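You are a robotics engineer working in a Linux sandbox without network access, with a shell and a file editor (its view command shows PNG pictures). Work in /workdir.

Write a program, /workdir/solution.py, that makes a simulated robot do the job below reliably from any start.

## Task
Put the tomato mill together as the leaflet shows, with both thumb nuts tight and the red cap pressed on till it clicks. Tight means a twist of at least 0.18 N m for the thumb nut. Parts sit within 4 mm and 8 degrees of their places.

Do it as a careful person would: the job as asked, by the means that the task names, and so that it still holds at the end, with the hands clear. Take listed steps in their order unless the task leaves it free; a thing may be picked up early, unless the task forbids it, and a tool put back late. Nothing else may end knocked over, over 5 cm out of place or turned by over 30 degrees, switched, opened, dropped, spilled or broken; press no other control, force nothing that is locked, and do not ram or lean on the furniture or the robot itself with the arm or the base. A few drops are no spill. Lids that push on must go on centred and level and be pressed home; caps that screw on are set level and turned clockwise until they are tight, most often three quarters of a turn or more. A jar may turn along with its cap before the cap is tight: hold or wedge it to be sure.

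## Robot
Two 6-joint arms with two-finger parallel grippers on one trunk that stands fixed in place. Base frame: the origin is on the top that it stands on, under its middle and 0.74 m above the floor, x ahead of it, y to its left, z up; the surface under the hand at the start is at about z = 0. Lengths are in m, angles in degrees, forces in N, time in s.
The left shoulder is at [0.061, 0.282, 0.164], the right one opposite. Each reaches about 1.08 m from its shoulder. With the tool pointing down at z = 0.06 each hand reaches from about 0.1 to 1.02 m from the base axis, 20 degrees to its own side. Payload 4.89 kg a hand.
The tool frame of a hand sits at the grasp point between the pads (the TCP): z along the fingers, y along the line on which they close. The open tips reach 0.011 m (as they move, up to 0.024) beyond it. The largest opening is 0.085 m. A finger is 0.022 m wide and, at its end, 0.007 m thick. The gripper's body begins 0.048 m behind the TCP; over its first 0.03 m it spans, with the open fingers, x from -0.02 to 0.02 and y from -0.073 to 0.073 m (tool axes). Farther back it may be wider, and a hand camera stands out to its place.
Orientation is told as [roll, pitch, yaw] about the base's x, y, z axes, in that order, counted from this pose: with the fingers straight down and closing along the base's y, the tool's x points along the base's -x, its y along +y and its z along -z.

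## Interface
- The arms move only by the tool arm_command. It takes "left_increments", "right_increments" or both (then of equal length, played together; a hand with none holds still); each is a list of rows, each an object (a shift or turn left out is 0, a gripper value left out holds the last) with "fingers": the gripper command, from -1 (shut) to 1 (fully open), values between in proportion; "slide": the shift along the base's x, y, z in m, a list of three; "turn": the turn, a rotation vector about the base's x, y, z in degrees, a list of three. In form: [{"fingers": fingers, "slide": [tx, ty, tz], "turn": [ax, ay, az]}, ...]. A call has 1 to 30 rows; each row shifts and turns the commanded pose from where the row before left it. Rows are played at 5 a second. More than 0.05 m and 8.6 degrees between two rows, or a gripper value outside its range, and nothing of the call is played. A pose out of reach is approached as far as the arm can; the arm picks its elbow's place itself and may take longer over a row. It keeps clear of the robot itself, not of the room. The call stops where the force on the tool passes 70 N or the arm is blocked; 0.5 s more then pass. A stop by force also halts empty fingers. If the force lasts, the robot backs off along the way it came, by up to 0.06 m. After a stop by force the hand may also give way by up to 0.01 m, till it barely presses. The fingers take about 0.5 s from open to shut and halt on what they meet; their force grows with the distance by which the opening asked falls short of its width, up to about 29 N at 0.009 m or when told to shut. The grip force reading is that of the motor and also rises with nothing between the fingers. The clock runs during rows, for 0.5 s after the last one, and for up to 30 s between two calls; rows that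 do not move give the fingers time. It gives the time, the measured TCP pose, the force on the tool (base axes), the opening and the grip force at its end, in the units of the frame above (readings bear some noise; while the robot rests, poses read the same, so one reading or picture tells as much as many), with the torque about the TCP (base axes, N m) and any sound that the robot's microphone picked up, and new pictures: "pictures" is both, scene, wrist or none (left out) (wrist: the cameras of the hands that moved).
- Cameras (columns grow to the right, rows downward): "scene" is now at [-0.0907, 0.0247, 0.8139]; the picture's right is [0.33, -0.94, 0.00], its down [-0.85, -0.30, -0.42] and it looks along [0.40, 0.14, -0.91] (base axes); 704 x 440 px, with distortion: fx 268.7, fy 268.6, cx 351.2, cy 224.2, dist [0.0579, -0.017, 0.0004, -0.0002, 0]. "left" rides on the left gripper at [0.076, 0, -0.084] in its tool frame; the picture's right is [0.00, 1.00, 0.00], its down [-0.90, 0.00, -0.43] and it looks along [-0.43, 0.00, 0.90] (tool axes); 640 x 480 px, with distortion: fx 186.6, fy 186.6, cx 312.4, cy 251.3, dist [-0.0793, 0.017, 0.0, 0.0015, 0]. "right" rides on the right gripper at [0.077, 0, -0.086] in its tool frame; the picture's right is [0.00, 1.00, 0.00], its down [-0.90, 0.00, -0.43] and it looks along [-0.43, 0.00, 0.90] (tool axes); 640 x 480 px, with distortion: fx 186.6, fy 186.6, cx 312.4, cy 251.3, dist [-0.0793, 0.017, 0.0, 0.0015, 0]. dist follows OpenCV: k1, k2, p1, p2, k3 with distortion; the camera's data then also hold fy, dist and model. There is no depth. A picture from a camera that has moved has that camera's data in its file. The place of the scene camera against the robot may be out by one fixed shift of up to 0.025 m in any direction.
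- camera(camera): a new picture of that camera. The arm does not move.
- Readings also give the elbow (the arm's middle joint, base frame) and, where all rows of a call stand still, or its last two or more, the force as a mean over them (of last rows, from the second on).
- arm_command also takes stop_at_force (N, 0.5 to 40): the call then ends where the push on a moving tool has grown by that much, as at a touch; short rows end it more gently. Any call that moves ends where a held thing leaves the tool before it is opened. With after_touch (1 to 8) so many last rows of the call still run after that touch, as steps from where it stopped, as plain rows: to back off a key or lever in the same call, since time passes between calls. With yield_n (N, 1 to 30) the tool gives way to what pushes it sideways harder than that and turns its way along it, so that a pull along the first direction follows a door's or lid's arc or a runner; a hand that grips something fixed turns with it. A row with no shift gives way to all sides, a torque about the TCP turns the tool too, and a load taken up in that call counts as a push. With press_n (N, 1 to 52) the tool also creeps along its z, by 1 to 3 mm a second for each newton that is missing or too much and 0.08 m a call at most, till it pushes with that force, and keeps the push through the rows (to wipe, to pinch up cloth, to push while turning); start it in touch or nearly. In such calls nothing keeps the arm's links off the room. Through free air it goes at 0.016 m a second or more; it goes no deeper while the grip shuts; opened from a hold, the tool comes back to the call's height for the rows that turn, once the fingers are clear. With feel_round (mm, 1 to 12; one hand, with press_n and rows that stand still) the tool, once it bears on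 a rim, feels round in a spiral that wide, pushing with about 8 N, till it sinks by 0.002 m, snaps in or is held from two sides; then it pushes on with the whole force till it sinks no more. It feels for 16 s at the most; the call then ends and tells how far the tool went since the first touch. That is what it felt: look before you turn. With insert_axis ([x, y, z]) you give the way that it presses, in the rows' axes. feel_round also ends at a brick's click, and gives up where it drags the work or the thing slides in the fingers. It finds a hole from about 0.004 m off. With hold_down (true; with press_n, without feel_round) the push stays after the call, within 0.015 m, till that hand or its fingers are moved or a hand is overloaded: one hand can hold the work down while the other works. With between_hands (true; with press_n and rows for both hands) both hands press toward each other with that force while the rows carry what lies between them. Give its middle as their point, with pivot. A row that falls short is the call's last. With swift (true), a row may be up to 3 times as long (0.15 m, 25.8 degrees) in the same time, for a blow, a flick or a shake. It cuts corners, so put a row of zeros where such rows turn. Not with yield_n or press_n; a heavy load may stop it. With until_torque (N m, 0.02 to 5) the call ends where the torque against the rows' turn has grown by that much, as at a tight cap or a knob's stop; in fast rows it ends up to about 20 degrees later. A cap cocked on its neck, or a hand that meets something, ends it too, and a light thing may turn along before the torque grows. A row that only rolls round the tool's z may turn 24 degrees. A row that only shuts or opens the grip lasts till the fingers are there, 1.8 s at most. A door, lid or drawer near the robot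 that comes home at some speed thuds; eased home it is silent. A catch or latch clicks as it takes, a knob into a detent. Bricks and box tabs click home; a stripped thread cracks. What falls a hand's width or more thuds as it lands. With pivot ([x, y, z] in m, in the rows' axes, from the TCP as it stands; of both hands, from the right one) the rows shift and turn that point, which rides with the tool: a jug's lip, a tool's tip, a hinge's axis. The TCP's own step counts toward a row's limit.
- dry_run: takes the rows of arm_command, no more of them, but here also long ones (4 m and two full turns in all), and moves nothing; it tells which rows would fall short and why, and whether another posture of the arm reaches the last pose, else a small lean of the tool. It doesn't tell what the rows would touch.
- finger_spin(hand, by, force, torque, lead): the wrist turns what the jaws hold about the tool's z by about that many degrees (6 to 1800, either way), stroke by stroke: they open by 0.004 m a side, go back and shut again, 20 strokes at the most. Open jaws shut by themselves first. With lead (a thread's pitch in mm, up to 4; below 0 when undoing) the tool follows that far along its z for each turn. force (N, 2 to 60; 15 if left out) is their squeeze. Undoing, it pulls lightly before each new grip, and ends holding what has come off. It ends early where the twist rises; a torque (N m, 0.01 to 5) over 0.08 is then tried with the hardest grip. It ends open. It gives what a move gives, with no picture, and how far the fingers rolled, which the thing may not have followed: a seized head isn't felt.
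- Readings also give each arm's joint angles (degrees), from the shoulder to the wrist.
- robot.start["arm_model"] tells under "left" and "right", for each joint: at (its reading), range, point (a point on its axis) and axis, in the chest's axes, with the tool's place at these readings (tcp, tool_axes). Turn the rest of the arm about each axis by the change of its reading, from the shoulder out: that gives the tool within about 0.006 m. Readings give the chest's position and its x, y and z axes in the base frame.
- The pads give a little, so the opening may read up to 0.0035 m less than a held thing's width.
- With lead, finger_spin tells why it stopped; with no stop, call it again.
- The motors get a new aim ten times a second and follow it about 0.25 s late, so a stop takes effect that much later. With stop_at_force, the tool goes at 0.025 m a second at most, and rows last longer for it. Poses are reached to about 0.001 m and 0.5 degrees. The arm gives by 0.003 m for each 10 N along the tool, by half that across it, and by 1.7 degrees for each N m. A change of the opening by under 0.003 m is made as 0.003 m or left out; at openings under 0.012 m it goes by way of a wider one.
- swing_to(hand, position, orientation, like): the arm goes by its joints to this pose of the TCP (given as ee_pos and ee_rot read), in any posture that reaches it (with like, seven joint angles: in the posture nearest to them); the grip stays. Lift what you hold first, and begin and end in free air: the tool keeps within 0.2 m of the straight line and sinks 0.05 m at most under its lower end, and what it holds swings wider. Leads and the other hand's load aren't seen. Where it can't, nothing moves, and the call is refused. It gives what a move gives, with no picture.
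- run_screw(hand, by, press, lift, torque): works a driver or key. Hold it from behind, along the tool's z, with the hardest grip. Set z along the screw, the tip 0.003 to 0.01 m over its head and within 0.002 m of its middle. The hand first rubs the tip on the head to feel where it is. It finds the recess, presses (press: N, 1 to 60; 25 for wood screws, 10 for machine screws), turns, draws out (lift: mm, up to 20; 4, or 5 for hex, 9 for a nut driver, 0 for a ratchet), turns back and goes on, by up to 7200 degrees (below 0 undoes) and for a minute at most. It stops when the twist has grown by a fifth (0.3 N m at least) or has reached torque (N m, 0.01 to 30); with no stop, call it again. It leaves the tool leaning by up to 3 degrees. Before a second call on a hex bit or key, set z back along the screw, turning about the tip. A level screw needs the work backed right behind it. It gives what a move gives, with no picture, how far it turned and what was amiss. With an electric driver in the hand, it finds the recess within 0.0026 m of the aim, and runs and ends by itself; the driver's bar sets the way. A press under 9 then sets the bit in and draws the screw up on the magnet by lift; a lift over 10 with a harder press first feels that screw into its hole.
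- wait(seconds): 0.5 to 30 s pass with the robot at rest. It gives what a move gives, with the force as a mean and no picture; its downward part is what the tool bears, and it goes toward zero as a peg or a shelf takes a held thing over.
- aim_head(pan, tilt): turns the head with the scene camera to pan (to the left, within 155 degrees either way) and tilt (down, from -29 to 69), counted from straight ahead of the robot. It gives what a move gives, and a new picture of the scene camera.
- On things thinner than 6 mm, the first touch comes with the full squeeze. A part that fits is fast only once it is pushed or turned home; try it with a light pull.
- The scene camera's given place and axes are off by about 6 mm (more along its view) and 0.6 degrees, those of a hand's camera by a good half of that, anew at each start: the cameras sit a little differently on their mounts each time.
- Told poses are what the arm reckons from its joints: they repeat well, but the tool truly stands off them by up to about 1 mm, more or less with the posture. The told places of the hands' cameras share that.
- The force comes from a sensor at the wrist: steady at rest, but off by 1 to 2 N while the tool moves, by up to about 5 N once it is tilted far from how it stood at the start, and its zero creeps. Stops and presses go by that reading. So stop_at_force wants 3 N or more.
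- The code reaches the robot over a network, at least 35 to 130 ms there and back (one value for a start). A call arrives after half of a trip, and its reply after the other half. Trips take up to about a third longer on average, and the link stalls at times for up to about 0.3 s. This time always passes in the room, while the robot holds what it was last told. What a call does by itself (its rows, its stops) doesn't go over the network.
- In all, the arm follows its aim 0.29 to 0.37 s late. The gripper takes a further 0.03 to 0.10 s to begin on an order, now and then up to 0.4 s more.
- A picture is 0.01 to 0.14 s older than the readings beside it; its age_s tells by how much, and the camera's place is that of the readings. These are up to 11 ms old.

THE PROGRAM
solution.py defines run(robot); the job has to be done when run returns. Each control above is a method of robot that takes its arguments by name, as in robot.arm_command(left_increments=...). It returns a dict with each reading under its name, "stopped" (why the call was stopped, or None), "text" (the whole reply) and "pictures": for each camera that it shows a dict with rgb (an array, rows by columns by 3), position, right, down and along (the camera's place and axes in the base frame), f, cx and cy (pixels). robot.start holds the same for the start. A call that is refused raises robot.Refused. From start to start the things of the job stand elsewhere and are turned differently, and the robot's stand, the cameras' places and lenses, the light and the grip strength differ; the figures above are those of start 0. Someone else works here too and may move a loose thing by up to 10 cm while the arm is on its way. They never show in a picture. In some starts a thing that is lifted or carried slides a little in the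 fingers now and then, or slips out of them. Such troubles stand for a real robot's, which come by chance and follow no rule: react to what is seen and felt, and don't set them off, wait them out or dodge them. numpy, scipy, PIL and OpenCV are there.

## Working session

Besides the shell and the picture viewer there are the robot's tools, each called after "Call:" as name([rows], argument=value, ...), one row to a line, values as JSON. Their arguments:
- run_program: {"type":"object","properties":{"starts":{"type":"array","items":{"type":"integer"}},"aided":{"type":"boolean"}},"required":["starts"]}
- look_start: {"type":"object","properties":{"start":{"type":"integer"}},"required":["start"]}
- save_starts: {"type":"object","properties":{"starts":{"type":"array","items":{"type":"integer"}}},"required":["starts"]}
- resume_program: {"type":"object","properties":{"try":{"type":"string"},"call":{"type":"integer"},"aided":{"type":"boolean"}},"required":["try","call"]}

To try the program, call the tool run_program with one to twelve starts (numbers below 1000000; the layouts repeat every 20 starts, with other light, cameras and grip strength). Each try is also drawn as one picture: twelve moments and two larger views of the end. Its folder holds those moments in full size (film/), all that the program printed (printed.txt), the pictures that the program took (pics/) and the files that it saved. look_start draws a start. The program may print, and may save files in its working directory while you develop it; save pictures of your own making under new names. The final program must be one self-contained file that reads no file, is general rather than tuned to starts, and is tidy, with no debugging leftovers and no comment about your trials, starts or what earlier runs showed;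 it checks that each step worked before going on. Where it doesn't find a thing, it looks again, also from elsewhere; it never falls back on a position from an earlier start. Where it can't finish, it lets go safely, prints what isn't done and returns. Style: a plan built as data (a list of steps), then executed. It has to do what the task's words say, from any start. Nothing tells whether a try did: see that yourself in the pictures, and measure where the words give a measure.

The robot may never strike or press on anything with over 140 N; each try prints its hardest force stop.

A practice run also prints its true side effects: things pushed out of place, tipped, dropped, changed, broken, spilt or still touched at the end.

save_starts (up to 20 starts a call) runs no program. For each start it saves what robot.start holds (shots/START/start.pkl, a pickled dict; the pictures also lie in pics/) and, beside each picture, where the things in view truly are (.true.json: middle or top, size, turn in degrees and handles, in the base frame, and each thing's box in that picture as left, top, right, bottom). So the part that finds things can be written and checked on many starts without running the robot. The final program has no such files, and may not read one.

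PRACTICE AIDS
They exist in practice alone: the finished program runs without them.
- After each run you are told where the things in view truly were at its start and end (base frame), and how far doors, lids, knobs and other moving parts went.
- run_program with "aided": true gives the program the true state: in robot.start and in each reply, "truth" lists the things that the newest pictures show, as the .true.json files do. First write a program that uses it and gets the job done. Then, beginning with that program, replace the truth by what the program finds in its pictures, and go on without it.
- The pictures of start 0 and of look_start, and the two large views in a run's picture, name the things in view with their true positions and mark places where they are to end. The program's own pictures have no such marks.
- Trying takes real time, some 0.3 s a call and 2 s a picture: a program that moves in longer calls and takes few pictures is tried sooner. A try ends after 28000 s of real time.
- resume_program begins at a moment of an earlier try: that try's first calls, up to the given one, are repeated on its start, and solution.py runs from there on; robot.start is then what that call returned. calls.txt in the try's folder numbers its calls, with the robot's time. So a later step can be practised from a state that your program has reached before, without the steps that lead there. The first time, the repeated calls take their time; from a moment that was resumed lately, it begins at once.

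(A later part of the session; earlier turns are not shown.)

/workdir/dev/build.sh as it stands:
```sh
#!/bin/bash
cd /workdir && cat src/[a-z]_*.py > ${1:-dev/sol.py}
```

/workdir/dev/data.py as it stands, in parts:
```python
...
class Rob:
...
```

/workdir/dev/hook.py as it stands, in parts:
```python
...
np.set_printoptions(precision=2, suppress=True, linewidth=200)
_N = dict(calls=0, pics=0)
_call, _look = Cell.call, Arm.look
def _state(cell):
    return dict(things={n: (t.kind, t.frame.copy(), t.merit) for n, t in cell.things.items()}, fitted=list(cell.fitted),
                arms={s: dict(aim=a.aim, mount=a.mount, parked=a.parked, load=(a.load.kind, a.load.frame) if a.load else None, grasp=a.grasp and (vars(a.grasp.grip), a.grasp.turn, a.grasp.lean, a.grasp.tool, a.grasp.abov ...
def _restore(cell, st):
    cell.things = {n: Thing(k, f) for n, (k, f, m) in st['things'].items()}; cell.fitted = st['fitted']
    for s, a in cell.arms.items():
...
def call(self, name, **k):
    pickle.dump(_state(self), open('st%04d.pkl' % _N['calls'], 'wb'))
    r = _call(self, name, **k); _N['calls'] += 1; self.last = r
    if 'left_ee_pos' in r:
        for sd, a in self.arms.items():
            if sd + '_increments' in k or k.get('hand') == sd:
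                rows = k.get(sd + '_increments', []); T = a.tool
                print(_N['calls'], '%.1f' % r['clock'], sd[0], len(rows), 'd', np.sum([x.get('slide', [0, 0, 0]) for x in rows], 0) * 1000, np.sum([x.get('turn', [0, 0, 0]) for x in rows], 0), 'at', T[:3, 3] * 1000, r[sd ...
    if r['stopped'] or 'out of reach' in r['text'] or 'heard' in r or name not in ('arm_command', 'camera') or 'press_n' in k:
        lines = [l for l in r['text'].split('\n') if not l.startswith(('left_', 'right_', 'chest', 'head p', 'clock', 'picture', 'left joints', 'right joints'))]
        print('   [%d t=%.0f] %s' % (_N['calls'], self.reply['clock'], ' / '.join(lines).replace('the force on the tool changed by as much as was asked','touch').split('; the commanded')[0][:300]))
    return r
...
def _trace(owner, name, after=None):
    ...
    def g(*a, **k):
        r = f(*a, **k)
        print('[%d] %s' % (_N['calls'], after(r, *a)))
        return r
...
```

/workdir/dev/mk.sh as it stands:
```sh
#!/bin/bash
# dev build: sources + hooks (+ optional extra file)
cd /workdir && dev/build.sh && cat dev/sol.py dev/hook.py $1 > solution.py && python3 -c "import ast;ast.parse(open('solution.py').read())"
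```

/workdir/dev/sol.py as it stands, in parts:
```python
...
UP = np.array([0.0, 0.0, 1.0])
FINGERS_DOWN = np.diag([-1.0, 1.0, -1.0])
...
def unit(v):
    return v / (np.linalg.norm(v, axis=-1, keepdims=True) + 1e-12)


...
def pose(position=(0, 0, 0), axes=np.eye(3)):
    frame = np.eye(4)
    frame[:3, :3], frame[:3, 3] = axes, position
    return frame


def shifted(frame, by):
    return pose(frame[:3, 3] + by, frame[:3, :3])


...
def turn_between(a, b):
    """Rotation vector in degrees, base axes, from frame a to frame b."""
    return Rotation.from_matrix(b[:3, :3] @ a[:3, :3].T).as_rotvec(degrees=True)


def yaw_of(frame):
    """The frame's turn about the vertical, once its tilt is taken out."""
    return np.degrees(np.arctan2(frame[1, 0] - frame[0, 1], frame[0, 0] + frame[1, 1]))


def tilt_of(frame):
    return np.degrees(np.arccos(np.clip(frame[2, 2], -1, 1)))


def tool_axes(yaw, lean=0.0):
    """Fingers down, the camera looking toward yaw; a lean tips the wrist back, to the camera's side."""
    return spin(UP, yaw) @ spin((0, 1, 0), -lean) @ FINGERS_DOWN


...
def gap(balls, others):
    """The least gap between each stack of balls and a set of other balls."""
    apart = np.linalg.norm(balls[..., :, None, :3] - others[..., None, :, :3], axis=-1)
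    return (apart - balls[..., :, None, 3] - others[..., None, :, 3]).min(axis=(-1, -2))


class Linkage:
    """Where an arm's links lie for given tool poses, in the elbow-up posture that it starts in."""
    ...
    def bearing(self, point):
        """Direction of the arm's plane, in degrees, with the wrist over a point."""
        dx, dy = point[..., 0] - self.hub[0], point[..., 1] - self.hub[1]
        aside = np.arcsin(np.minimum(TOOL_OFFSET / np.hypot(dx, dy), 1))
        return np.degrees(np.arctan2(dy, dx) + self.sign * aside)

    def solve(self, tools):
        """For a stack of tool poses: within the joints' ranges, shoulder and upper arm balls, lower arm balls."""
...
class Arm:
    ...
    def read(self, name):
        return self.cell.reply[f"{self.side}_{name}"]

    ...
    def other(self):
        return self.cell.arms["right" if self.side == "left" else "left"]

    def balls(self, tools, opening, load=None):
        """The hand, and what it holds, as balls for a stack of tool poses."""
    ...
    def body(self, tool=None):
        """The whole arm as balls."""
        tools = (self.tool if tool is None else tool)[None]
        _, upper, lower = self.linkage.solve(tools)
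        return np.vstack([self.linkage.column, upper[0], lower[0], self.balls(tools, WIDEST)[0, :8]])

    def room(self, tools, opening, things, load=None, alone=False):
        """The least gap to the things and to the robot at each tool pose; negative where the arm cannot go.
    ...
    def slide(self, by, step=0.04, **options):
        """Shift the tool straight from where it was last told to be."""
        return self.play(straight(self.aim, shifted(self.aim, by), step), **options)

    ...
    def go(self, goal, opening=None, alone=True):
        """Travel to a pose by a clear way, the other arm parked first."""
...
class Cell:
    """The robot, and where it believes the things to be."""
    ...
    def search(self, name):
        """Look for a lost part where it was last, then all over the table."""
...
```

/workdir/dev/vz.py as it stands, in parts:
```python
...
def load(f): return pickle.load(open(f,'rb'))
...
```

```bash
cd /workdir; cat dev/x_mast.py dev/t_mast.py; ls runs; grep -l "meet" runs/*/printed.txt; grep -h "meet" runs/00*/printed.txt runs/01*/printed.txt | cut -c1-300 | head -30
```

```text
def run(robot):
    cell=Cell(robot)
    for arm in cell.arms.values(): arm.slide(UP*max(0.34-arm.aim[2,3],0))
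    a=cell.arms['right'];a.go(pose((0.40,-0.2,0.36),tool_axes(100)))
    a.play([pose((0.25,-0.15,0.40),tool_axes(150,50))]);a.look()
    a.play([pose((0.40,-0.1,0.40),tool_axes(150,50))])
    a.play([pose((0.35,0.12,0.40),tool_axes(-170,50))]);a.look()
    a.play([pose((0.35,0.12,0.45),tool_axes(-170,80))]);a.look()
    a.play([pose((0.40,-0.1,0.40),tool_axes(150,0))])
    a.go(pose((0.40,-0.2,0.36),tool_axes(0)))
    a=cell.arms['left'];a.go(pose((0.40,0.2,0.36),tool_axes(-100)))
    a.play([pose((0.22,0.2,0.40),tool_axes(-130,50))]);a.look()
    a.play([pose((0.22,0.2,0.48),tool_axes(-130,70))]);a.look()
from data import *
ims=[]
for f in sorted(glob.glob('/workdir/runs/012_start2/s0*.pkl')):
    d=load(f);v=mkview(d)
    im=gain(v.raw[...,::-1]).copy()
    for z in np.arange(0,.85,.1):
        P=np.array([0,0,z])
        if (P-v.eye)@v.frame[:3,2]>.05:
            u=v.project(P);cv2.circle(im,(int(u[0]),int(u[1])),3,(0,255,0),-1)
    ims.append(im[::-1,::-1]);print(v.eye)
cv2.imwrite('/workdir/v/a.png',tile(ims[:1]+ims[2:],2))
002_start1
003_start12
004_start12
005_start12
006_start14
007_start17
008_start2
009_start33
010_start20
010_start27
010_start29
010_start31
010_start34
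010_start35
010_start36
010_start39
011_start21
012_start2
013_start21
014_start2
015_start2
016_start2
017_start21
018_start21
019_start21
020_start21
021_start21
022_start21
023_start40
023_start41
023_start42
023_start43
023_start44
023_start45
023_start46
023_start47
023_start48
023_start49
023_start50
023_start51
runs/005_start12/printed.txt
runs/023_start45/printed.txt
runs/023_start51/printed.txt
left [[0.101, 0.208, 0.2], [0.101, 0.208, 0.015]] 0.44 {'stopped': None, 'text': "left hand would fall short: row 2 (row 2: the arm would meet the robot's body; short by 0.046 m and 0.0 degrees; another posture of the arm reaches the last pose)", 'left hand would fall short': "row 2 (row 2: the arm 
right [[0.101, 0.208, 0.2], [0.101, 0.208, 0.015]] 0.43 {'stopped': None, 'text': 'right hand would fall short: row 2 (row 2: the arm would meet the other arm; short by 0.176 m and 0.0 degrees; no clear posture reaches the last pose from here; it does with the tool turned by [11.0, 11.0, 0.0] degree
right [[0.15, 0.288, 0.2], [0.15, 0.288, 0.015]] 0.43 {'stopped': None, 'text': "right hand would fall short: row 2 (row 2: the arm would meet the robot's body; short by 0.025 m and 0.0 degrees; no clear posture reaches the last pose from here; it does with the tool turned by [-11.0, 11.0, 0.0] degr
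right [[0.192, 0.381, 0.2], [0.192, 0.381, 0.015]] 0.46 {'stopped': None, 'text': 'right hand would fall short: row 1, 2 (row 1: the arm would meet the other arm; short by 0.074 m and 11.0 degrees; no clear posture reaches the last pose from here; it does with the tool turned by [0.0, 30.0, 0.0] deg
right [[0.192, 0.381, 0.2], [0.192, 0.381, 0.015]] 0.43 {'stopped': None, 'text': 'right hand would fall short: row 1, 2 (row 1: the arm would meet the other arm; short by 0.075 m and 5.0 degrees; no clear posture reaches the last pose from here)', 'right hand would fall short': 'row 1, 2 (row 1: th
right [[0.192, 0.381, 0.2], [0.192, 0.381, 0.015]] 0.45 {'stopped': None, 'text': 'right hand would fall short: row 1, 2 (row 1: the arm would meet the other arm; short by 0.077 m and 21.0 degrees; another posture of the arm reaches the last pose)', 'right hand would fall short': 'row 1, 2 (row 1: t
right [[0.207, 0.441, 0.2], [0.207, 0.441, 0.015]] 0.55 {'stopped': None, 'text': 'right hand would fall short: row 1, 2 (row 1: the arm would meet the other arm; short by 0.146 m and 19.0 degrees; no clear posture reaches the last pose from here; it does with the tool turned by [21.0, 21.0, 0.0] de
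right [[0.207, 0.441, 0.2], [0.207, 0.441, 0.015]] 0.7 {'stopped': None, 'text': 'right hand would fall short: row 1, 2 (row 1: the arm would meet the other arm; short by 0.144 m and 9.0 degrees; no clear posture reaches the last pose from here)', 'right hand would fall short': 'row 1, 2 (row 1: the
right [[0.207, 0.441, 0.2], [0.207, 0.441, 0.015]] 0.94 {'stopped': None, 'text': 'right hand would fall short: row 1, 2 (row 1: the arm would meet the other arm; short by 0.145 m and 34.0 degrees; no clear posture reaches the last pose from here; it does with the tool turned by [15.0, -3.0, 0.0] de
```

View /workdir/runs/023_start45/film.png

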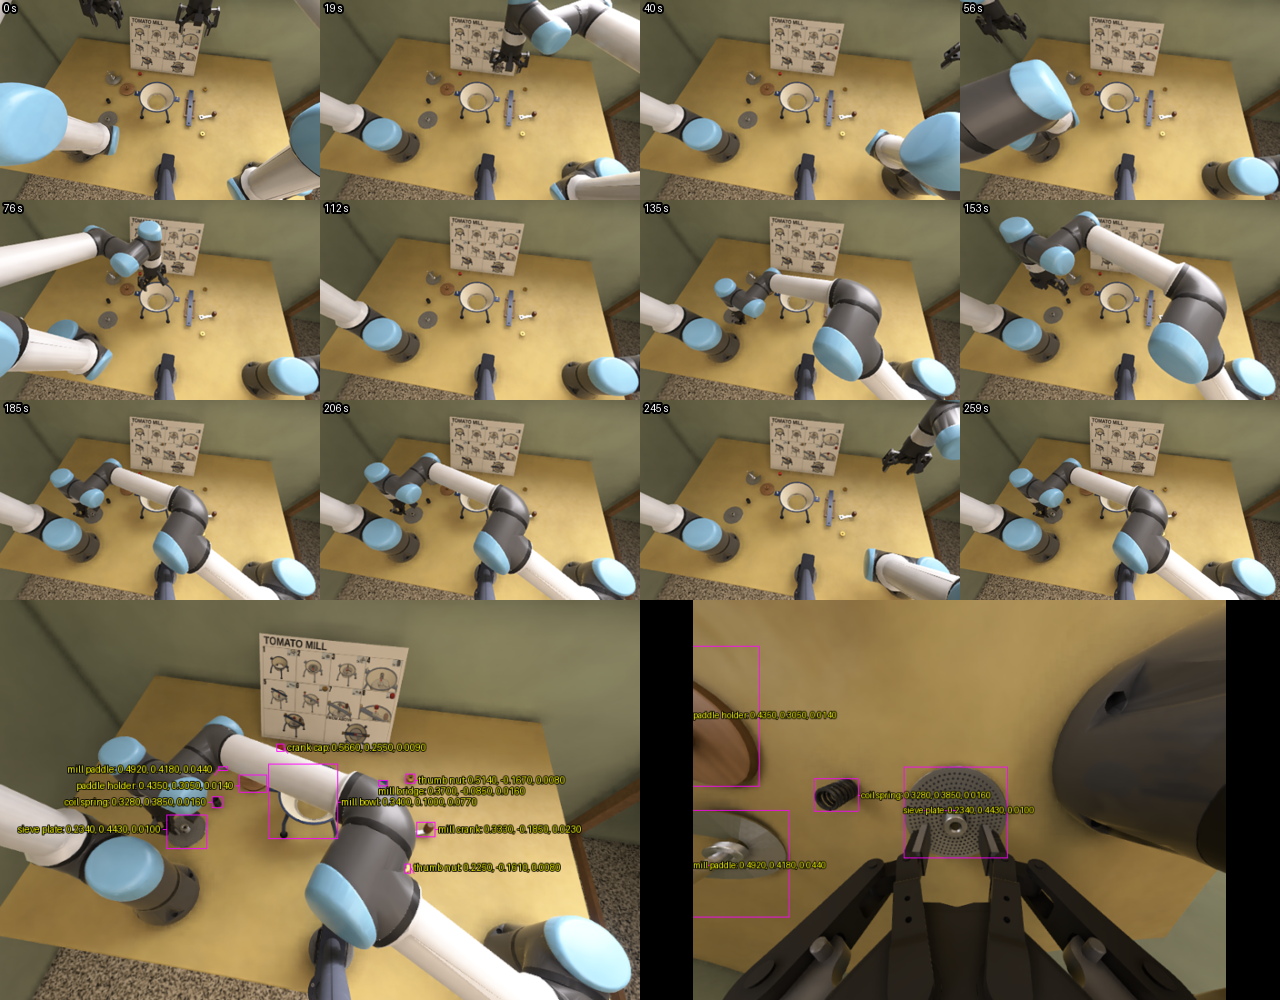

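```bash
cd /workdir; python3 - <<'E'
s=open('dev/hook.py').read()
s=s.replace("_N = dict(calls=0, pics=0)","""_N = dict(calls=0, pics=0)
import builtins
def note(*a):
    with open('trace.txt', 'a') as f: builtins.print(*a, file=f)
def print(*a, **k):
    if not k: note('>>', *a)
    builtins.print(*a, **k)""")
s=s.replace("        print('   [%d t=%.0f] %s'","        note('   [%d t=%.0f] %s'").replace("        print('[%d] %s' % (_N['calls'], after(r, *a)))","        note('[%d] %s' % (_N['calls'], after(r, *a)))")
open('dev/hook.py','w').write(s)
E
cat > dev/x_dry.py <<'E'
import re
def run(robot):
    cell=Cell(robot);rng=np.random.default_rng(1);out=[]
    for arm in cell.arms.values(): arm.slide(UP*max(0.34-arm.aim[2,3],0))
    for side in ('right','left'):
        a=cell.arms[side];s=a.linkage.sign
        a.go(pose((0.42,-s*0.1,0.25),tool_axes(-s*50)),0.042)
        for i in range(260 if side=='right' else 120):
            kind=rng.random()
            z=rng.choice([0.03,0.03,rng.uniform(0.03,0.33)]);lean=rng.choice([0,0,rng.uniform(-35,35)])
            if kind<0.6:
                th=np.radians(rng.uniform(-100,60));c=np.array([0.06,-s*0.42]);dirn=np.array([np.cos(th),-s*np.sin(th)])
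                p0=np.r_[c+dirn*0.3,z];p1=np.r_[c+dirn*0.08,z]
            elif kind<0.8:
                y=rng.uniform(-0.3,0.3);p0=np.array([0.35,y,z]);p1=np.array([0.0,y,z])
            else:
                th=np.radians(rng.uniform(-100,60));c=np.array([0.06,s*0.42]);dirn=np.array([np.cos(th),s*np.sin(th)])
                p0=np.r_[c+dirn*0.36,z];p1=np.r_[c+dirn*0.15,z]
            yaw=a.linkage.bearing(p0)+rng.uniform(-120,120)
            T0,T1=pose(p0,tool_axes(yaw,lean)),pose(p1,tool_axes(yaw,lean))
            if a.room([T0],0.042,[])[0]<0.0: continue
            arc=list(a.arc(a.aim,T0));ps=[a.aim]+arc[4:-1:4]+[T0,T1]
            rows=[{"slide":(q[:3,3]-p[:3,3]).tolist(),"turn":turn_between(p,q).tolist()} for p,q in zip(ps,ps[1:])]
            try: r=robot.dry_run(**{side+'_increments':rows})
            except robot.Refused as e: note('refused',e);continue
            out.append(dict(side=side,T0=T0,T1=T1,n=len(rows),text=r['text'],other=a.other.tool))
        pickle.dump(out,open('dry.pkl','wb'))
    print(len(out))
E
dev/mk.sh dev/x_dry.py
```

```text
(no output)
```

Call:
run_program(starts=[45])

```text
start 45: the program ran to its end; ended at 73 s after 298 calls; force stops 0; side effects: none; picture: runs/024_start45/film.png
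truly, at the start (base frame, m): sieve plate middle [0.22, 0.354, 0.01], turned 114.0 degrees; mill paddle middle [0.492, 0.418, 0.044], turned 10.0 degrees; coil spring middle [0.328, 0.385, 0.016], turned 77.0 degrees; mill bridge middle [0.37, -0.085, 0.016], turned 0.0 degrees; mill crank middle [0.333, -0.185, 0.023], turned -70.0 degrees; thumb nut middle [0.225, -0.161, 0.008], turned 150.0 degrees; thumb nut middle [0.514, -0.167, 0.008], turned -70.0 degrees; crank cap middle [0.566, 0.255, 0.009], turned -152.0 degrees; mill bowl middle [0.34, 0.1, 0.077], turned -90.0 degrees; paddle holder middle [0.435, 0.305, 0.014], turned -90.0 degrees; leaflet middle [0.703, 0.12, 0.133], turned -89.0 degrees; bridge holder middle [0.37, -0.085, 0.006], turned -90.0 degrees
truly, at the end (base frame, m): sieve plate middle [0.22, 0.354, 0.01], turned 114.0 degrees; mill paddle middle [0.492, 0.418, 0.044], turned 10.0 degrees; coil spring middle [0.328, 0.385, 0.016], turned 77.0 degrees; mill bridge middle [0.37, -0.085, 0.016], turned 0.0 degrees; mill crank middle [0.333, -0.185, 0.023], turned -70.0 degrees; thumb nut middle [0.225, -0.161, 0.008], turned 150.0 degrees; thumb nut middle [0.514, -0.167, 0.008], turned -70.0 degrees; crank cap middle [0.566, 0.255, 0.009], turned -152.0 degrees; bridge holder middle [0.37, -0.085, 0.006], turned -90.0 degrees; mill bowl middle [0.34, 0.1, 0.077], turned -90.0 degrees; leaflet middle [0.703, 0.12, 0.133], turned -89.0 degrees
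286
```

```bash
cd /workdir; cat > dev/t_dry.py <<'E'
from data import *
import re
np.set_printoptions(precision=3,suppress=True,linewidth=200)
D=load('/workdir/runs/024_start45/dry.pkl');c=Cell(Rob())
def gaps(a,T,other):
    ok,up,lo=a.linkage.solve(T[None]);hand=a.balls(T[None],0.042);bulk=np.concatenate([hand[:,:8],lo],1);ob=a.other.body(other)
    return dict(ok=ok[0],bulk_col=gap(bulk,ob[:5])[0],hand_col=gap(hand,ob[:5])[0],hand_ob=gap(hand,ob[5:21])[0],bulk_ob=gap(bulk,ob[5:])[0],elb_mast=gap(up,Linkage.MAST)[0],lo_mast=gap(np.concatenate([hand,lo],1),Linkage.MAST)[0],own=gap(bulk,a.linkage.column)[0],ownup=gap(bulk[:,np.r_[:8,-8:0]],up[:,:12])[0],fore=gap(hand[:,:8],lo[:,:11])[0])
R=[]
for d in D:
    a=c.arms[d['side']];t=d['text']
    m=re.search(r"\(row (\d+): ([^;]*); short by ([\d.]+) m and ([\d.]+)",t)
    if not m: R.append(('free',d,d['T1'],gaps(a,d['T1'],d['other'])));continue
    row=int(m[1])
    if row<d['n']: R.append(('early '+m[2],d,d['T0'],gaps(a,d['T0'],d['other'])));continue
    T=shifted(d['T1'],unit((d['T0']-d['T1'])[:3,3])*float(m[3]));R.append((m[2],d,T,gaps(a,T,d['other'])))
from collections import Counter
print(Counter(r[0] for r in R))
if __name__=='__main__':
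  for k in sorted(set(r[0] for r in R)):
    print('==',k)
    for r in R:
        if r[0]==k and not k.startswith('early'):
            g=r[3];T=r[2];a=c.arms[r[1]['side']];b=min((x for x in g if x!='ok'),key=g.get)
            if 'body' in k or g[b]>0.031: print(r[1]['side'][0],T[:3,3],'yaw %4.0f tilt %2.0f'%(yaw_of(T@pose(axes=FINGERS_DOWN)),tilt_of(T@pose(axes=FINGERS_DOWN))),int(g['ok']),' '.join('%s %3.0f'%(x,v*1000) for x,v in g.items() if x!='ok' and v<0.07))
E
cd dev; python3 t_dry.py | cut -c1-170 | head -190
```

```text
Counter({"the arm would meet the robot's body": 167, 'the arm would meet the other arm': 72, 'free': 47})
== free
r [ 0.    -0.172  0.03 ] yaw  -68 tilt  0 1 lo_mast  39 own  44 ownup  34
r [ 0.178 -0.327  0.167] yaw   31 tilt 31 1 
r [0.    0.187 0.28 ] yaw  168 tilt  0 1 lo_mast  39
r [ 0.    -0.199  0.233] yaw   76 tilt  0 1 
r [0.    0.245 0.181] yaw  117 tilt  0 1 
r [0.    0.193 0.276] yaw  119 tilt 24 1 
r [0.13  0.382 0.296] yaw  114 tilt 30 1 hand_col  48
r [0.    0.256 0.03 ] yaw  -53 tilt  0 1 bulk_col  60 hand_col  50 lo_mast  68
r [0.    0.218 0.03 ] yaw    7 tilt  0 1 lo_mast  32
r [0.11  0.357 0.301] yaw    4 tilt  0 1 hand_col  49 bulk_ob  36 elb_mast  47
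r [ 0.196 -0.357  0.299] yaw  122 tilt 12 0 
r [ 0.    -0.184  0.047] yaw  -18 tilt  8 1 own  63 ownup  52
r [0.    0.221 0.03 ] yaw  -40 tilt  0 1 lo_mast  35
r [0.104 0.353 0.292] yaw   34 tilt  0 1 hand_col  41 bulk_ob  37 elb_mast  51
r [0.    0.256 0.08 ] yaw  109 tilt  0 1 hand_col  70
r [0.079 0.342 0.289] yaw    3 tilt  0 1 hand_col  38 bulk_ob  32 elb_mast  61
r [ 0.202 -0.372  0.052] yaw   26 tilt 31 1 own  43 ownup  32
r [0.    0.228 0.03 ] yaw  -27 tilt  0 1 hand_col  67 lo_mast  42
r [0.    0.266 0.03 ] yaw  139 tilt  0 1 bulk_col  58 hand_col  35 elb_mast  64
l [0.094 0.274 0.264] yaw  -83 tilt  0 0 
l [ 0.125 -0.374  0.279] yaw   26 tilt  0 1 hand_col  40 hand_ob  62 bulk_ob  41 elb_mast  35
l [0.    0.193 0.305] yaw  -44 tilt  0 1 
l [ 0.092 -0.347  0.284] yaw   29 tilt 26 1 hand_col  38
l [0.162 0.31  0.286] yaw  -95 tilt  0 0 
l [0.    0.157 0.094] yaw   39 tilt  0 1 lo_mast  55
l [ 0.073 -0.341  0.31 ] yaw -177 tilt 30 1 hand_col  56 bulk_ob  36 elb_mast  55 fore  67
l [ 0.    -0.196  0.308] yaw  -32 tilt  0 1 lo_mast  49
== the arm would meet the other arm
r [0.179 0.357 0.082] yaw  169 tilt  0 1 bulk_col  33 hand_col  33 hand_ob  47 bulk_ob  47 elb_mast  43
r [0.16 0.33 0.03] yaw  151 tilt  0 1 bulk_col  33 hand_col  33 hand_ob  55 bulk_ob  55 elb_mast  43
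r [0.08  0.288 0.03 ] yaw   77 tilt  0 1 bulk_col  32 hand_col  32 hand_ob  69 bulk_ob  69 elb_mast  53
r [0.138 0.311 0.03 ] yaw  119 tilt  0 1 bulk_col  32 hand_col  32 hand_ob  60 bulk_ob  60 elb_mast  46
r [0.068 0.286 0.03 ] yaw  108 tilt  0 1 bulk_col  32 hand_col  32 elb_mast  52
r [0.157 0.327 0.03 ] yaw  116 tilt  0 1 bulk_col  33 hand_col  33 hand_ob  56 bulk_ob  56 elb_mast  43
r [0.124 0.302 0.03 ] yaw  126 tilt  0 1 bulk_col  32 hand_col  32 hand_ob  63 bulk_ob  63 elb_mast  49
== the arm would meet the robot's body
r [0.164 0.296 0.03 ] yaw   42 tilt  0 1 bulk_col  55 hand_col  29 elb_mast  58
r [ 0.293 -0.507  0.03 ] yaw  -33 tilt  0 1 own  38 ownup  30
r [0.09  0.273 0.03 ] yaw   46 tilt  0 1 bulk_col  46 hand_col  27 elb_mast  61
r [ 0.127 -0.18   0.03 ] yaw  165 tilt  0 1 own  38 ownup  30
r [0.195 0.376 0.03 ] yaw  120 tilt  1 1 bulk_col  41 hand_col  28 hand_ob  48 bulk_ob  48 elb_mast  33
r [0.104 0.304 0.03 ] yaw  138 tilt 20 1 bulk_col  46 hand_col  22
r [ 0.307 -0.454  0.03 ] yaw   71 tilt  0 1 own  38 ownup  30
r [ 0.289 -0.517  0.03 ] yaw -114 tilt  0 1 own  38 ownup  30
r [ 0.219 -0.286  0.049] yaw  -26 tilt 23 1 ownup  12
r [ 0.293 -0.366  0.03 ] yaw  -82 tilt 11 1 own  36 ownup  31
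r [ 0.189 -0.208  0.03 ] yaw  100 tilt  0 1 own  38 ownup  29
r [0.042 0.099 0.03 ] yaw   37 tilt  0 1 lo_mast  -8
r [0.158 0.304 0.03 ] yaw   79 tilt  0 1 bulk_col  48 hand_col  31 elb_mast  53
r [ 0.301 -0.401  0.03 ] yaw   83 tilt 18 1 own  37 ownup  32
r [ 0.094 -0.227  0.15 ] yaw  114 tilt  0 1 own  62 ownup  56
r [ 0.039 -0.063  0.03 ] yaw  140 tilt  0 1 lo_mast -26
r [ 0.191 -0.29   0.163] yaw  -48 tilt  0 0 ownup  35
r [ 0.309 -0.558  0.03 ] yaw  -20 tilt  7 1 own  37 ownup  27
r [0.182 0.315 0.03 ] yaw   54 tilt  0 1 bulk_col  54 hand_col  28 elb_mast  53
r [ 0.284 -0.526  0.03 ] yaw -107 tilt  0 1 own  37 ownup  29
r [0.208 0.38  0.03 ] yaw   86 tilt  0 1 bulk_col  47 hand_col  22 hand_ob  54 bulk_ob  56 elb_mast  34
r [0.102 0.269 0.03 ] yaw  176 tilt  5 1 bulk_col  53 hand_col  29 elb_mast  67
r [ 0.164 -0.545  0.03 ] yaw  173 tilt 24 1 own  36 ownup  30
r [0.145 0.283 0.03 ] yaw    6 tilt  0 1 bulk_col  55 hand_col  34 elb_mast  62
r [0.265 0.409 0.059] yaw  -51 tilt 11 1 bulk_col  69 hand_col  69 hand_ob  37 bulk_ob  37 elb_mast  26
r [ 0.293 -0.507  0.03 ] yaw  -81 tilt  0 1 own  38 ownup  30
r [ 0.219 -0.344  0.217] yaw  -94 tilt  0 0 
r [0.003 0.172 0.03 ] yaw  152 tilt  0 1 lo_mast  -9
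r [ 0.106 -0.261  0.238] yaw  116 tilt  0 0 
r [ 0.25  -0.261  0.03 ] yaw  -75 tilt  0 1 own  37 ownup  29
r [0.194 0.336 0.03 ] yaw   77 tilt  0 1 bulk_col  52 hand_col  28 elb_mast  47
r [0.059 0.089 0.03 ] yaw   68 tilt  0 1 lo_mast -24
r [0.062 0.271 0.03 ] yaw  -26 tilt  0 1 bulk_col  44 hand_col  22 elb_mast  61
r [ 0.32  -0.193  0.068] yaw   47 tilt 23 1 own  37 ownup  27
r [0.2   0.359 0.03 ] yaw   69 tilt  0 1 bulk_col  46 hand_col  20 hand_ob  55 bulk_ob  61 elb_mast  40
r [ 0.295 -0.679  0.03 ] yaw  -30 tilt 22 1 own  38 ownup  24
r [0.173 0.329 0.03 ] yaw  101 tilt  0 1 bulk_col  43 hand_col  31 hand_ob  63 bulk_ob  63 elb_mast  46
r [0.173 0.341 0.03 ] yaw   11 tilt  0 1 bulk_col  13 hand_col  13 hand_ob  53 bulk_ob  53 elb_mast  40
r [ 0.215 -0.615  0.03 ] yaw   37 tilt  0 1 own  38 ownup  30
r [0.152 0.284 0.03 ] yaw   42 tilt  0 1 bulk_col  57 hand_col  31 elb_mast  62
r [0.165 0.294 0.03 ] yaw   27 tilt  0 1 bulk_col  57 hand_col  32 elb_mast  59
r [ 0.189 -0.313  0.03 ] yaw    7 tilt 28 1 own  59 ownup  11
r [ 0.207 -0.219  0.03 ] yaw   99 tilt  0 1 own  38 ownup  30
r [ 0.286 -0.316  0.03 ] yaw   92 tilt  0 1 own  38 ownup  30
r [0.22  0.408 0.03 ] yaw   61 tilt  0 1 bulk_col  54 hand_col  32 hand_ob  48 bulk_ob  55 elb_mast  29
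r [0.052 0.279 0.03 ] yaw  156 tilt 34 1 bulk_col  51 hand_col  21
r [ 0.36  -0.501  0.03 ] yaw  -19 tilt 12 1 own  37 ownup  26
r [0.072 0.268 0.03 ] yaw  153 tilt  0 1 bulk_col  47 hand_col  27 elb_mast  63
r [0.083 0.025 0.03 ] yaw   11 tilt 10 1 lo_mast -20
r [ 0.298 -0.493  0.03 ] yaw   40 tilt  0 1 own  38 ownup  30
r [ 0.291 -0.334  0.03 ] yaw  -78 tilt  8 1 own  37 ownup  30
r [ 0.206 -0.28   0.03 ] yaw   -6 tilt 20 1 own  67 ownup  15
r [0.135 0.267 0.041] yaw  -17 tilt 32 1 bulk_col  24 hand_col  24 hand_ob  66 bulk_ob  65 elb_mast  34 fore  68
r [ 0.275 -0.343  0.03 ] yaw -113 tilt  6 1 own  37 ownup  30
r [0.072 0.066 0.03 ] yaw  126 tilt  0 1 lo_mast -15
r [ 0.142 -0.149  0.03 ] yaw  -70 tilt  9 1 lo_mast  54 own  38 ownup  28
r [0.093 0.283 0.03 ] yaw  156 tilt 25 1 bulk_col  56 hand_col  29
r [0.104 0.296 0.071] yaw  144 tilt 14 1 bulk_col  51 hand_col  29
r [ 0.278 -0.3    0.03 ] yaw  -87 tilt  0 1 own  38 ownup  30
r [0.209 0.419 0.03 ] yaw  122 tilt  0 1 bulk_col  45 hand_col  25 hand_ob  42 bulk_ob  42 elb_mast  22
r [ 0.311 -0.555  0.03 ] yaw  -74 tilt 10 1 own  37 ownup  26
r [0.18  0.345 0.03 ] yaw  111 tilt  0 1 bulk_col  40 hand_col  31 hand_ob  56 bulk_ob  56 elb_mast  40
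r [ 0.255 -0.263  0.063] yaw   86 tilt 12 1 own  35 ownup  34
r [ 0.307 -0.395  0.03 ] yaw   77 tilt  0 1 own  38 ownup  29
r [0.296 0.324 0.03 ] yaw  -48 tilt 32 1 bulk_col  54 hand_col  56 bulk_ob  60 elb_mast  22
r [ 0.235 -0.318  0.03 ] yaw  -43 tilt 34 1 ownup  11
r [ 0.155 -0.191  0.03 ] yaw  -34 tilt  0 1 own  37 ownup  29
r [ 0.26  -0.567  0.03 ] yaw -142 tilt  0 1 own  37 ownup  29
r [ 0.256 -0.494  0.03 ] yaw   -9 tilt  7 1 own  35 ownup  30
r [0.084 0.07  0.03 ] yaw   49 tilt  0 1 lo_mast -25
r [0.219 0.407 0.03 ] yaw   79 tilt  0 1 bulk_col  53 hand_col  27 hand_ob  48 bulk_ob  55 elb_mast  29
r [ 0.351 -0.455  0.03 ] yaw  -75 tilt 32 1 own  42 ownup  25
r [ 0.108 -0.022  0.03 ] yaw  120 tilt 25 1 lo_mast -39 fore  67
r [0.037 0.271 0.03 ] yaw  -13 tilt 32 1 bulk_col  49 hand_col  22
r [0.122 0.281 0.048] yaw  168 tilt  0 1 bulk_col  50 hand_col  33 elb_mast  65
r [ 0.257 -0.374  0.03 ] yaw  104 tilt 32 1 own  50 ownup  37
r [ 0.264 -0.16   0.03 ] yaw   -1 tilt 31 1 own  47 ownup  30
r [ 0.233 -0.348  0.125] yaw  112 tilt  0 1 ownup  39
r [0.159 0.29  0.03 ] yaw   30 tilt  0 1 bulk_col  56 hand_col  31 elb_mast  61
r [ 0.242 -0.3    0.03 ] yaw  -20 tilt 10 1 own  46 ownup  19
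r [ 0.257 -0.546  0.03 ] yaw    1 tilt  3 1 own  37 ownup  30
r [ 0.087 -0.25   0.226] yaw  -53 tilt  0 0 
r [0.122 0.271 0.03 ] yaw   18 tilt  0 1 bulk_col  54 hand_col  28 elb_mast  65
r [ 0.305 -0.463  0.03 ] yaw   44 tilt  0 1 own  38 ownup  30
r [0.115 0.31  0.03 ] yaw   80 tilt 32 1 bulk_col  51 hand_col  16 elb_mast  60 lo_mast  40
r [0.176 0.321 0.03 ] yaw   43 tilt 26 1 bulk_col  50 hand_col  23 hand_ob  64 elb_mast  46
r [ 0.075 -0.021  0.03 ] yaw  131 tilt  0 1 lo_mast -33
r [0.116 0.025 0.03 ] yaw   23 tilt  6 1 lo_mast -31
r [ 0.106 -0.177  0.03 ] yaw  -68 tilt  0 1 lo_mast  45 own  37 ownup  29
r [0.065 0.044 0.03 ] yaw   69 tilt  0 1 lo_mast -21
r [ 0.309 -0.408  0.03 ] yaw   95 tilt  0 1 own  38 ownup  30
r [0.232 0.348 0.03 ] yaw  119 tilt 18 1 bulk_col  44 hand_col  48 hand_ob  51 bulk_ob  49 elb_mast  18
r [0.113 0.287 0.03 ] yaw   59 tilt  0 1 bulk_col  39 hand_col  21 elb_mast  56
r [0.03  0.011 0.23 ] yaw  -73 tilt 30 1 lo_mast  -6
r [0.215 0.374 0.039] yaw  129 tilt 12 1 bulk_col  33 hand_col  35 hand_ob  38 bulk_ob  38 elb_mast  16
r [ 0.309 -0.432  0.03 ] yaw  -51 tilt  0 1 own  38 ownup  30
r [ 0.097 -0.032  0.03 ] yaw   20 tilt 27 1 lo_mast -50
r [0.2   0.367 0.03 ] yaw   98 tilt  0 1 bulk_col  45 hand_col  24 hand_ob  56 bulk_ob  56 elb_mast  37
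r [0.126 0.273 0.03 ] yaw   14 tilt  0 1 bulk_col  54 hand_col  29 elb_mast  64
r [ 0.166 -0.182  0.03 ] yaw  134 tilt 26 1 own  36 ownup  32
r [0.221 0.425 0.03 ] yaw   93 tilt  0 1 bulk_col  54 hand_col  28 hand_ob  46 bulk_ob  52 elb_mast  25
r [ 0.307 -0.438  0.03 ] yaw  -11 tilt  0 1 own  38 ownup  29
r [0.084 0.046 0.033] yaw  122 tilt  0 1 lo_mast -33
r [0.187 0.323 0.03 ] yaw   78 tilt  0 1 bulk_col  54 hand_col  32 elb_mast  52
r [ 0.025 -0.085  0.157] yaw   -2 tilt 26 1 lo_mast  -1
r [ 0.105 -0.028  0.03 ] yaw  -23 tilt  0 1 lo_mast -26
r [0.09  0.269 0.03 ] yaw  158 tilt  0 1 bulk_col  49 hand_col  30 elb_mast  63
r [0.131 0.301 0.03 ] yaw   75 tilt  0 1 bulk_col  37 hand_col  22 hand_ob  67 bulk_ob  67 elb_mast  51
r [ 0.177 -0.238  0.087] yaw  121 tilt  4 1 own  57 ownup  57
r [0.155 0.251 0.03 ] yaw  -25 tilt 33 1 bulk_col  19 hand_col  19 hand_ob  70 bulk_ob  64 elb_mast  31 fore  68
r [0.045 0.129 0.03 ] yaw  -50 tilt  0 1 lo_mast  -6
r [ 0.255 -0.268  0.03 ] yaw   23 tilt  0 1 own  37 ownup  29
r [ 0.202 -0.2    0.03 ] yaw  119 tilt  8 1 own  38 ownup  30
r [0.069 0.267 0.03 ] yaw   42 tilt  0 1 bulk_col  49 hand_col  32 elb_mast  63
l [0.17  0.246 0.078] yaw   76 tilt  0 1 own  45 ownup  46
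l [ 0.081 -0.276  0.03 ] yaw  -55 tilt  0 1 bulk_col  44 hand_col  30 elb_mast  59
l [ 0.044 -0.114  0.03 ] yaw    9 tilt  0 1 lo_mast  -8
l [0.239 0.247 0.03 ] yaw   93 tilt  0 1 own  38 ownup  30
l [0.128 0.209 0.056] yaw  -58 tilt  0 1 own  35 ownup  17
l [0.333 0.405 0.03 ] yaw   71 tilt 24 1 own  36 ownup  22
l [ 0.056 -0.125  0.03 ] yaw -132 tilt  6 1 lo_mast  -4
l [0.26  0.411 0.188] yaw  -51 tilt  0 1 elb_mast   3
l [0.277 0.298 0.03 ] yaw   43 tilt  0 1 own  38 ownup  30
l [ 0.058 -0.259  0.03 ] yaw   -8 tilt 30 1 bulk_col  50 hand_col  24 elb_mast  67
l [0.058 0.06  0.03 ] yaw    1 tilt  0 1 lo_mast -42
l [ 0.211 -0.381  0.03 ] yaw  -69 tilt  0 1 bulk_col  49 hand_col  24 hand_ob  50 bulk_ob  58 elb_mast  35
l [ 0.069 -0.263  0.03 ] yaw  170 tilt  0 1 bulk_col  50 hand_col  25 elb_mast  66
l [ 0.061 -0.042  0.03 ] yaw  -57 tilt  0 1 lo_mast -26
l [0.261 0.273 0.03 ] yaw  -26 tilt  0 1 own  38 ownup  30
l [0.258 0.272 0.03 ] yaw   20 tilt  0 1 own  37 ownup  29
l [ 0.104 -0.289  0.03 ] yaw  -69 tilt  0 1 bulk_col  36 hand_col  25 elb_mast  54
l [0.305 0.384 0.03 ] yaw   46 tilt  0 1 own  38 ownup  29
l [0.177 0.543 0.22 ] yaw  -50 tilt  0 0 
l [0.269 0.552 0.03 ] yaw  -42 tilt  1 1 own  38 ownup  29
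l [ 0.065 -0.263  0.03 ] yaw  -15 tilt  1 1 bulk_col  51 hand_col  26 elb_mast  66
l [0.087 0.204 0.03 ] yaw   -6 tilt 12 1 own  35 ownup  19
l [0.071 0.033 0.03 ] yaw -121 tilt  0 1 lo_mast -27
l [0.121 0.261 0.231] yaw -142 tilt  0 0 
l [0.264 0.279 0.03 ] yaw   14 tilt  0 1 own  37 ownup  29
l [0.267 0.441 0.089] yaw   52 tilt 10 1 elb_mast  67 ownup  12
l [ 0.199 -0.391  0.03 ] yaw -119 tilt  0 1 bulk_col  39 hand_col  23 hand_ob  43 bulk_ob  43 elb_mast  28
l [0.17  0.235 0.068] yaw  -51 tilt  0 1 own  41 ownup  12
l [0.251 0.462 0.1  ] yaw  -73 tilt  0 1 elb_mast  -2 own  62 ownup  45
l [0.18  0.518 0.256] yaw   23 tilt  0 0 
l [ 0.174 -0.307  0.03 ] yaw  -25 tilt  0 1 bulk_col  54 hand_col  31 elb_mast  55
l [ 0.197 -0.356  0.03 ] yaw  -85 tilt  9 1 bulk_col  49 hand_col  25 hand_ob  70 elb_mast  51
l [0.232 0.241 0.03 ] yaw -100 tilt  0 1 own  37 ownup  29
l [ 0.167 -0.275  0.03 ] yaw   36 tilt 20 1 bulk_col  -9 hand_col  -9 hand_ob  53 bulk_ob  53 elb_mast  33
l [0.288 0.32  0.03 ] yaw -102 tilt  0 1 own  38 ownup  30
l [0.06  0.053 0.03 ] yaw -102 tilt  0 1 lo_mast -15
l [ 0.167 -0.287  0.03 ] yaw  -83 tilt 26 1 bulk_col  27 hand_col  30 hand_ob  45 bulk_ob  42 elb_mast  20
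l [ 0.044 -0.128  0.03 ] yaw  -30 tilt  0 1 lo_mast  -7
```

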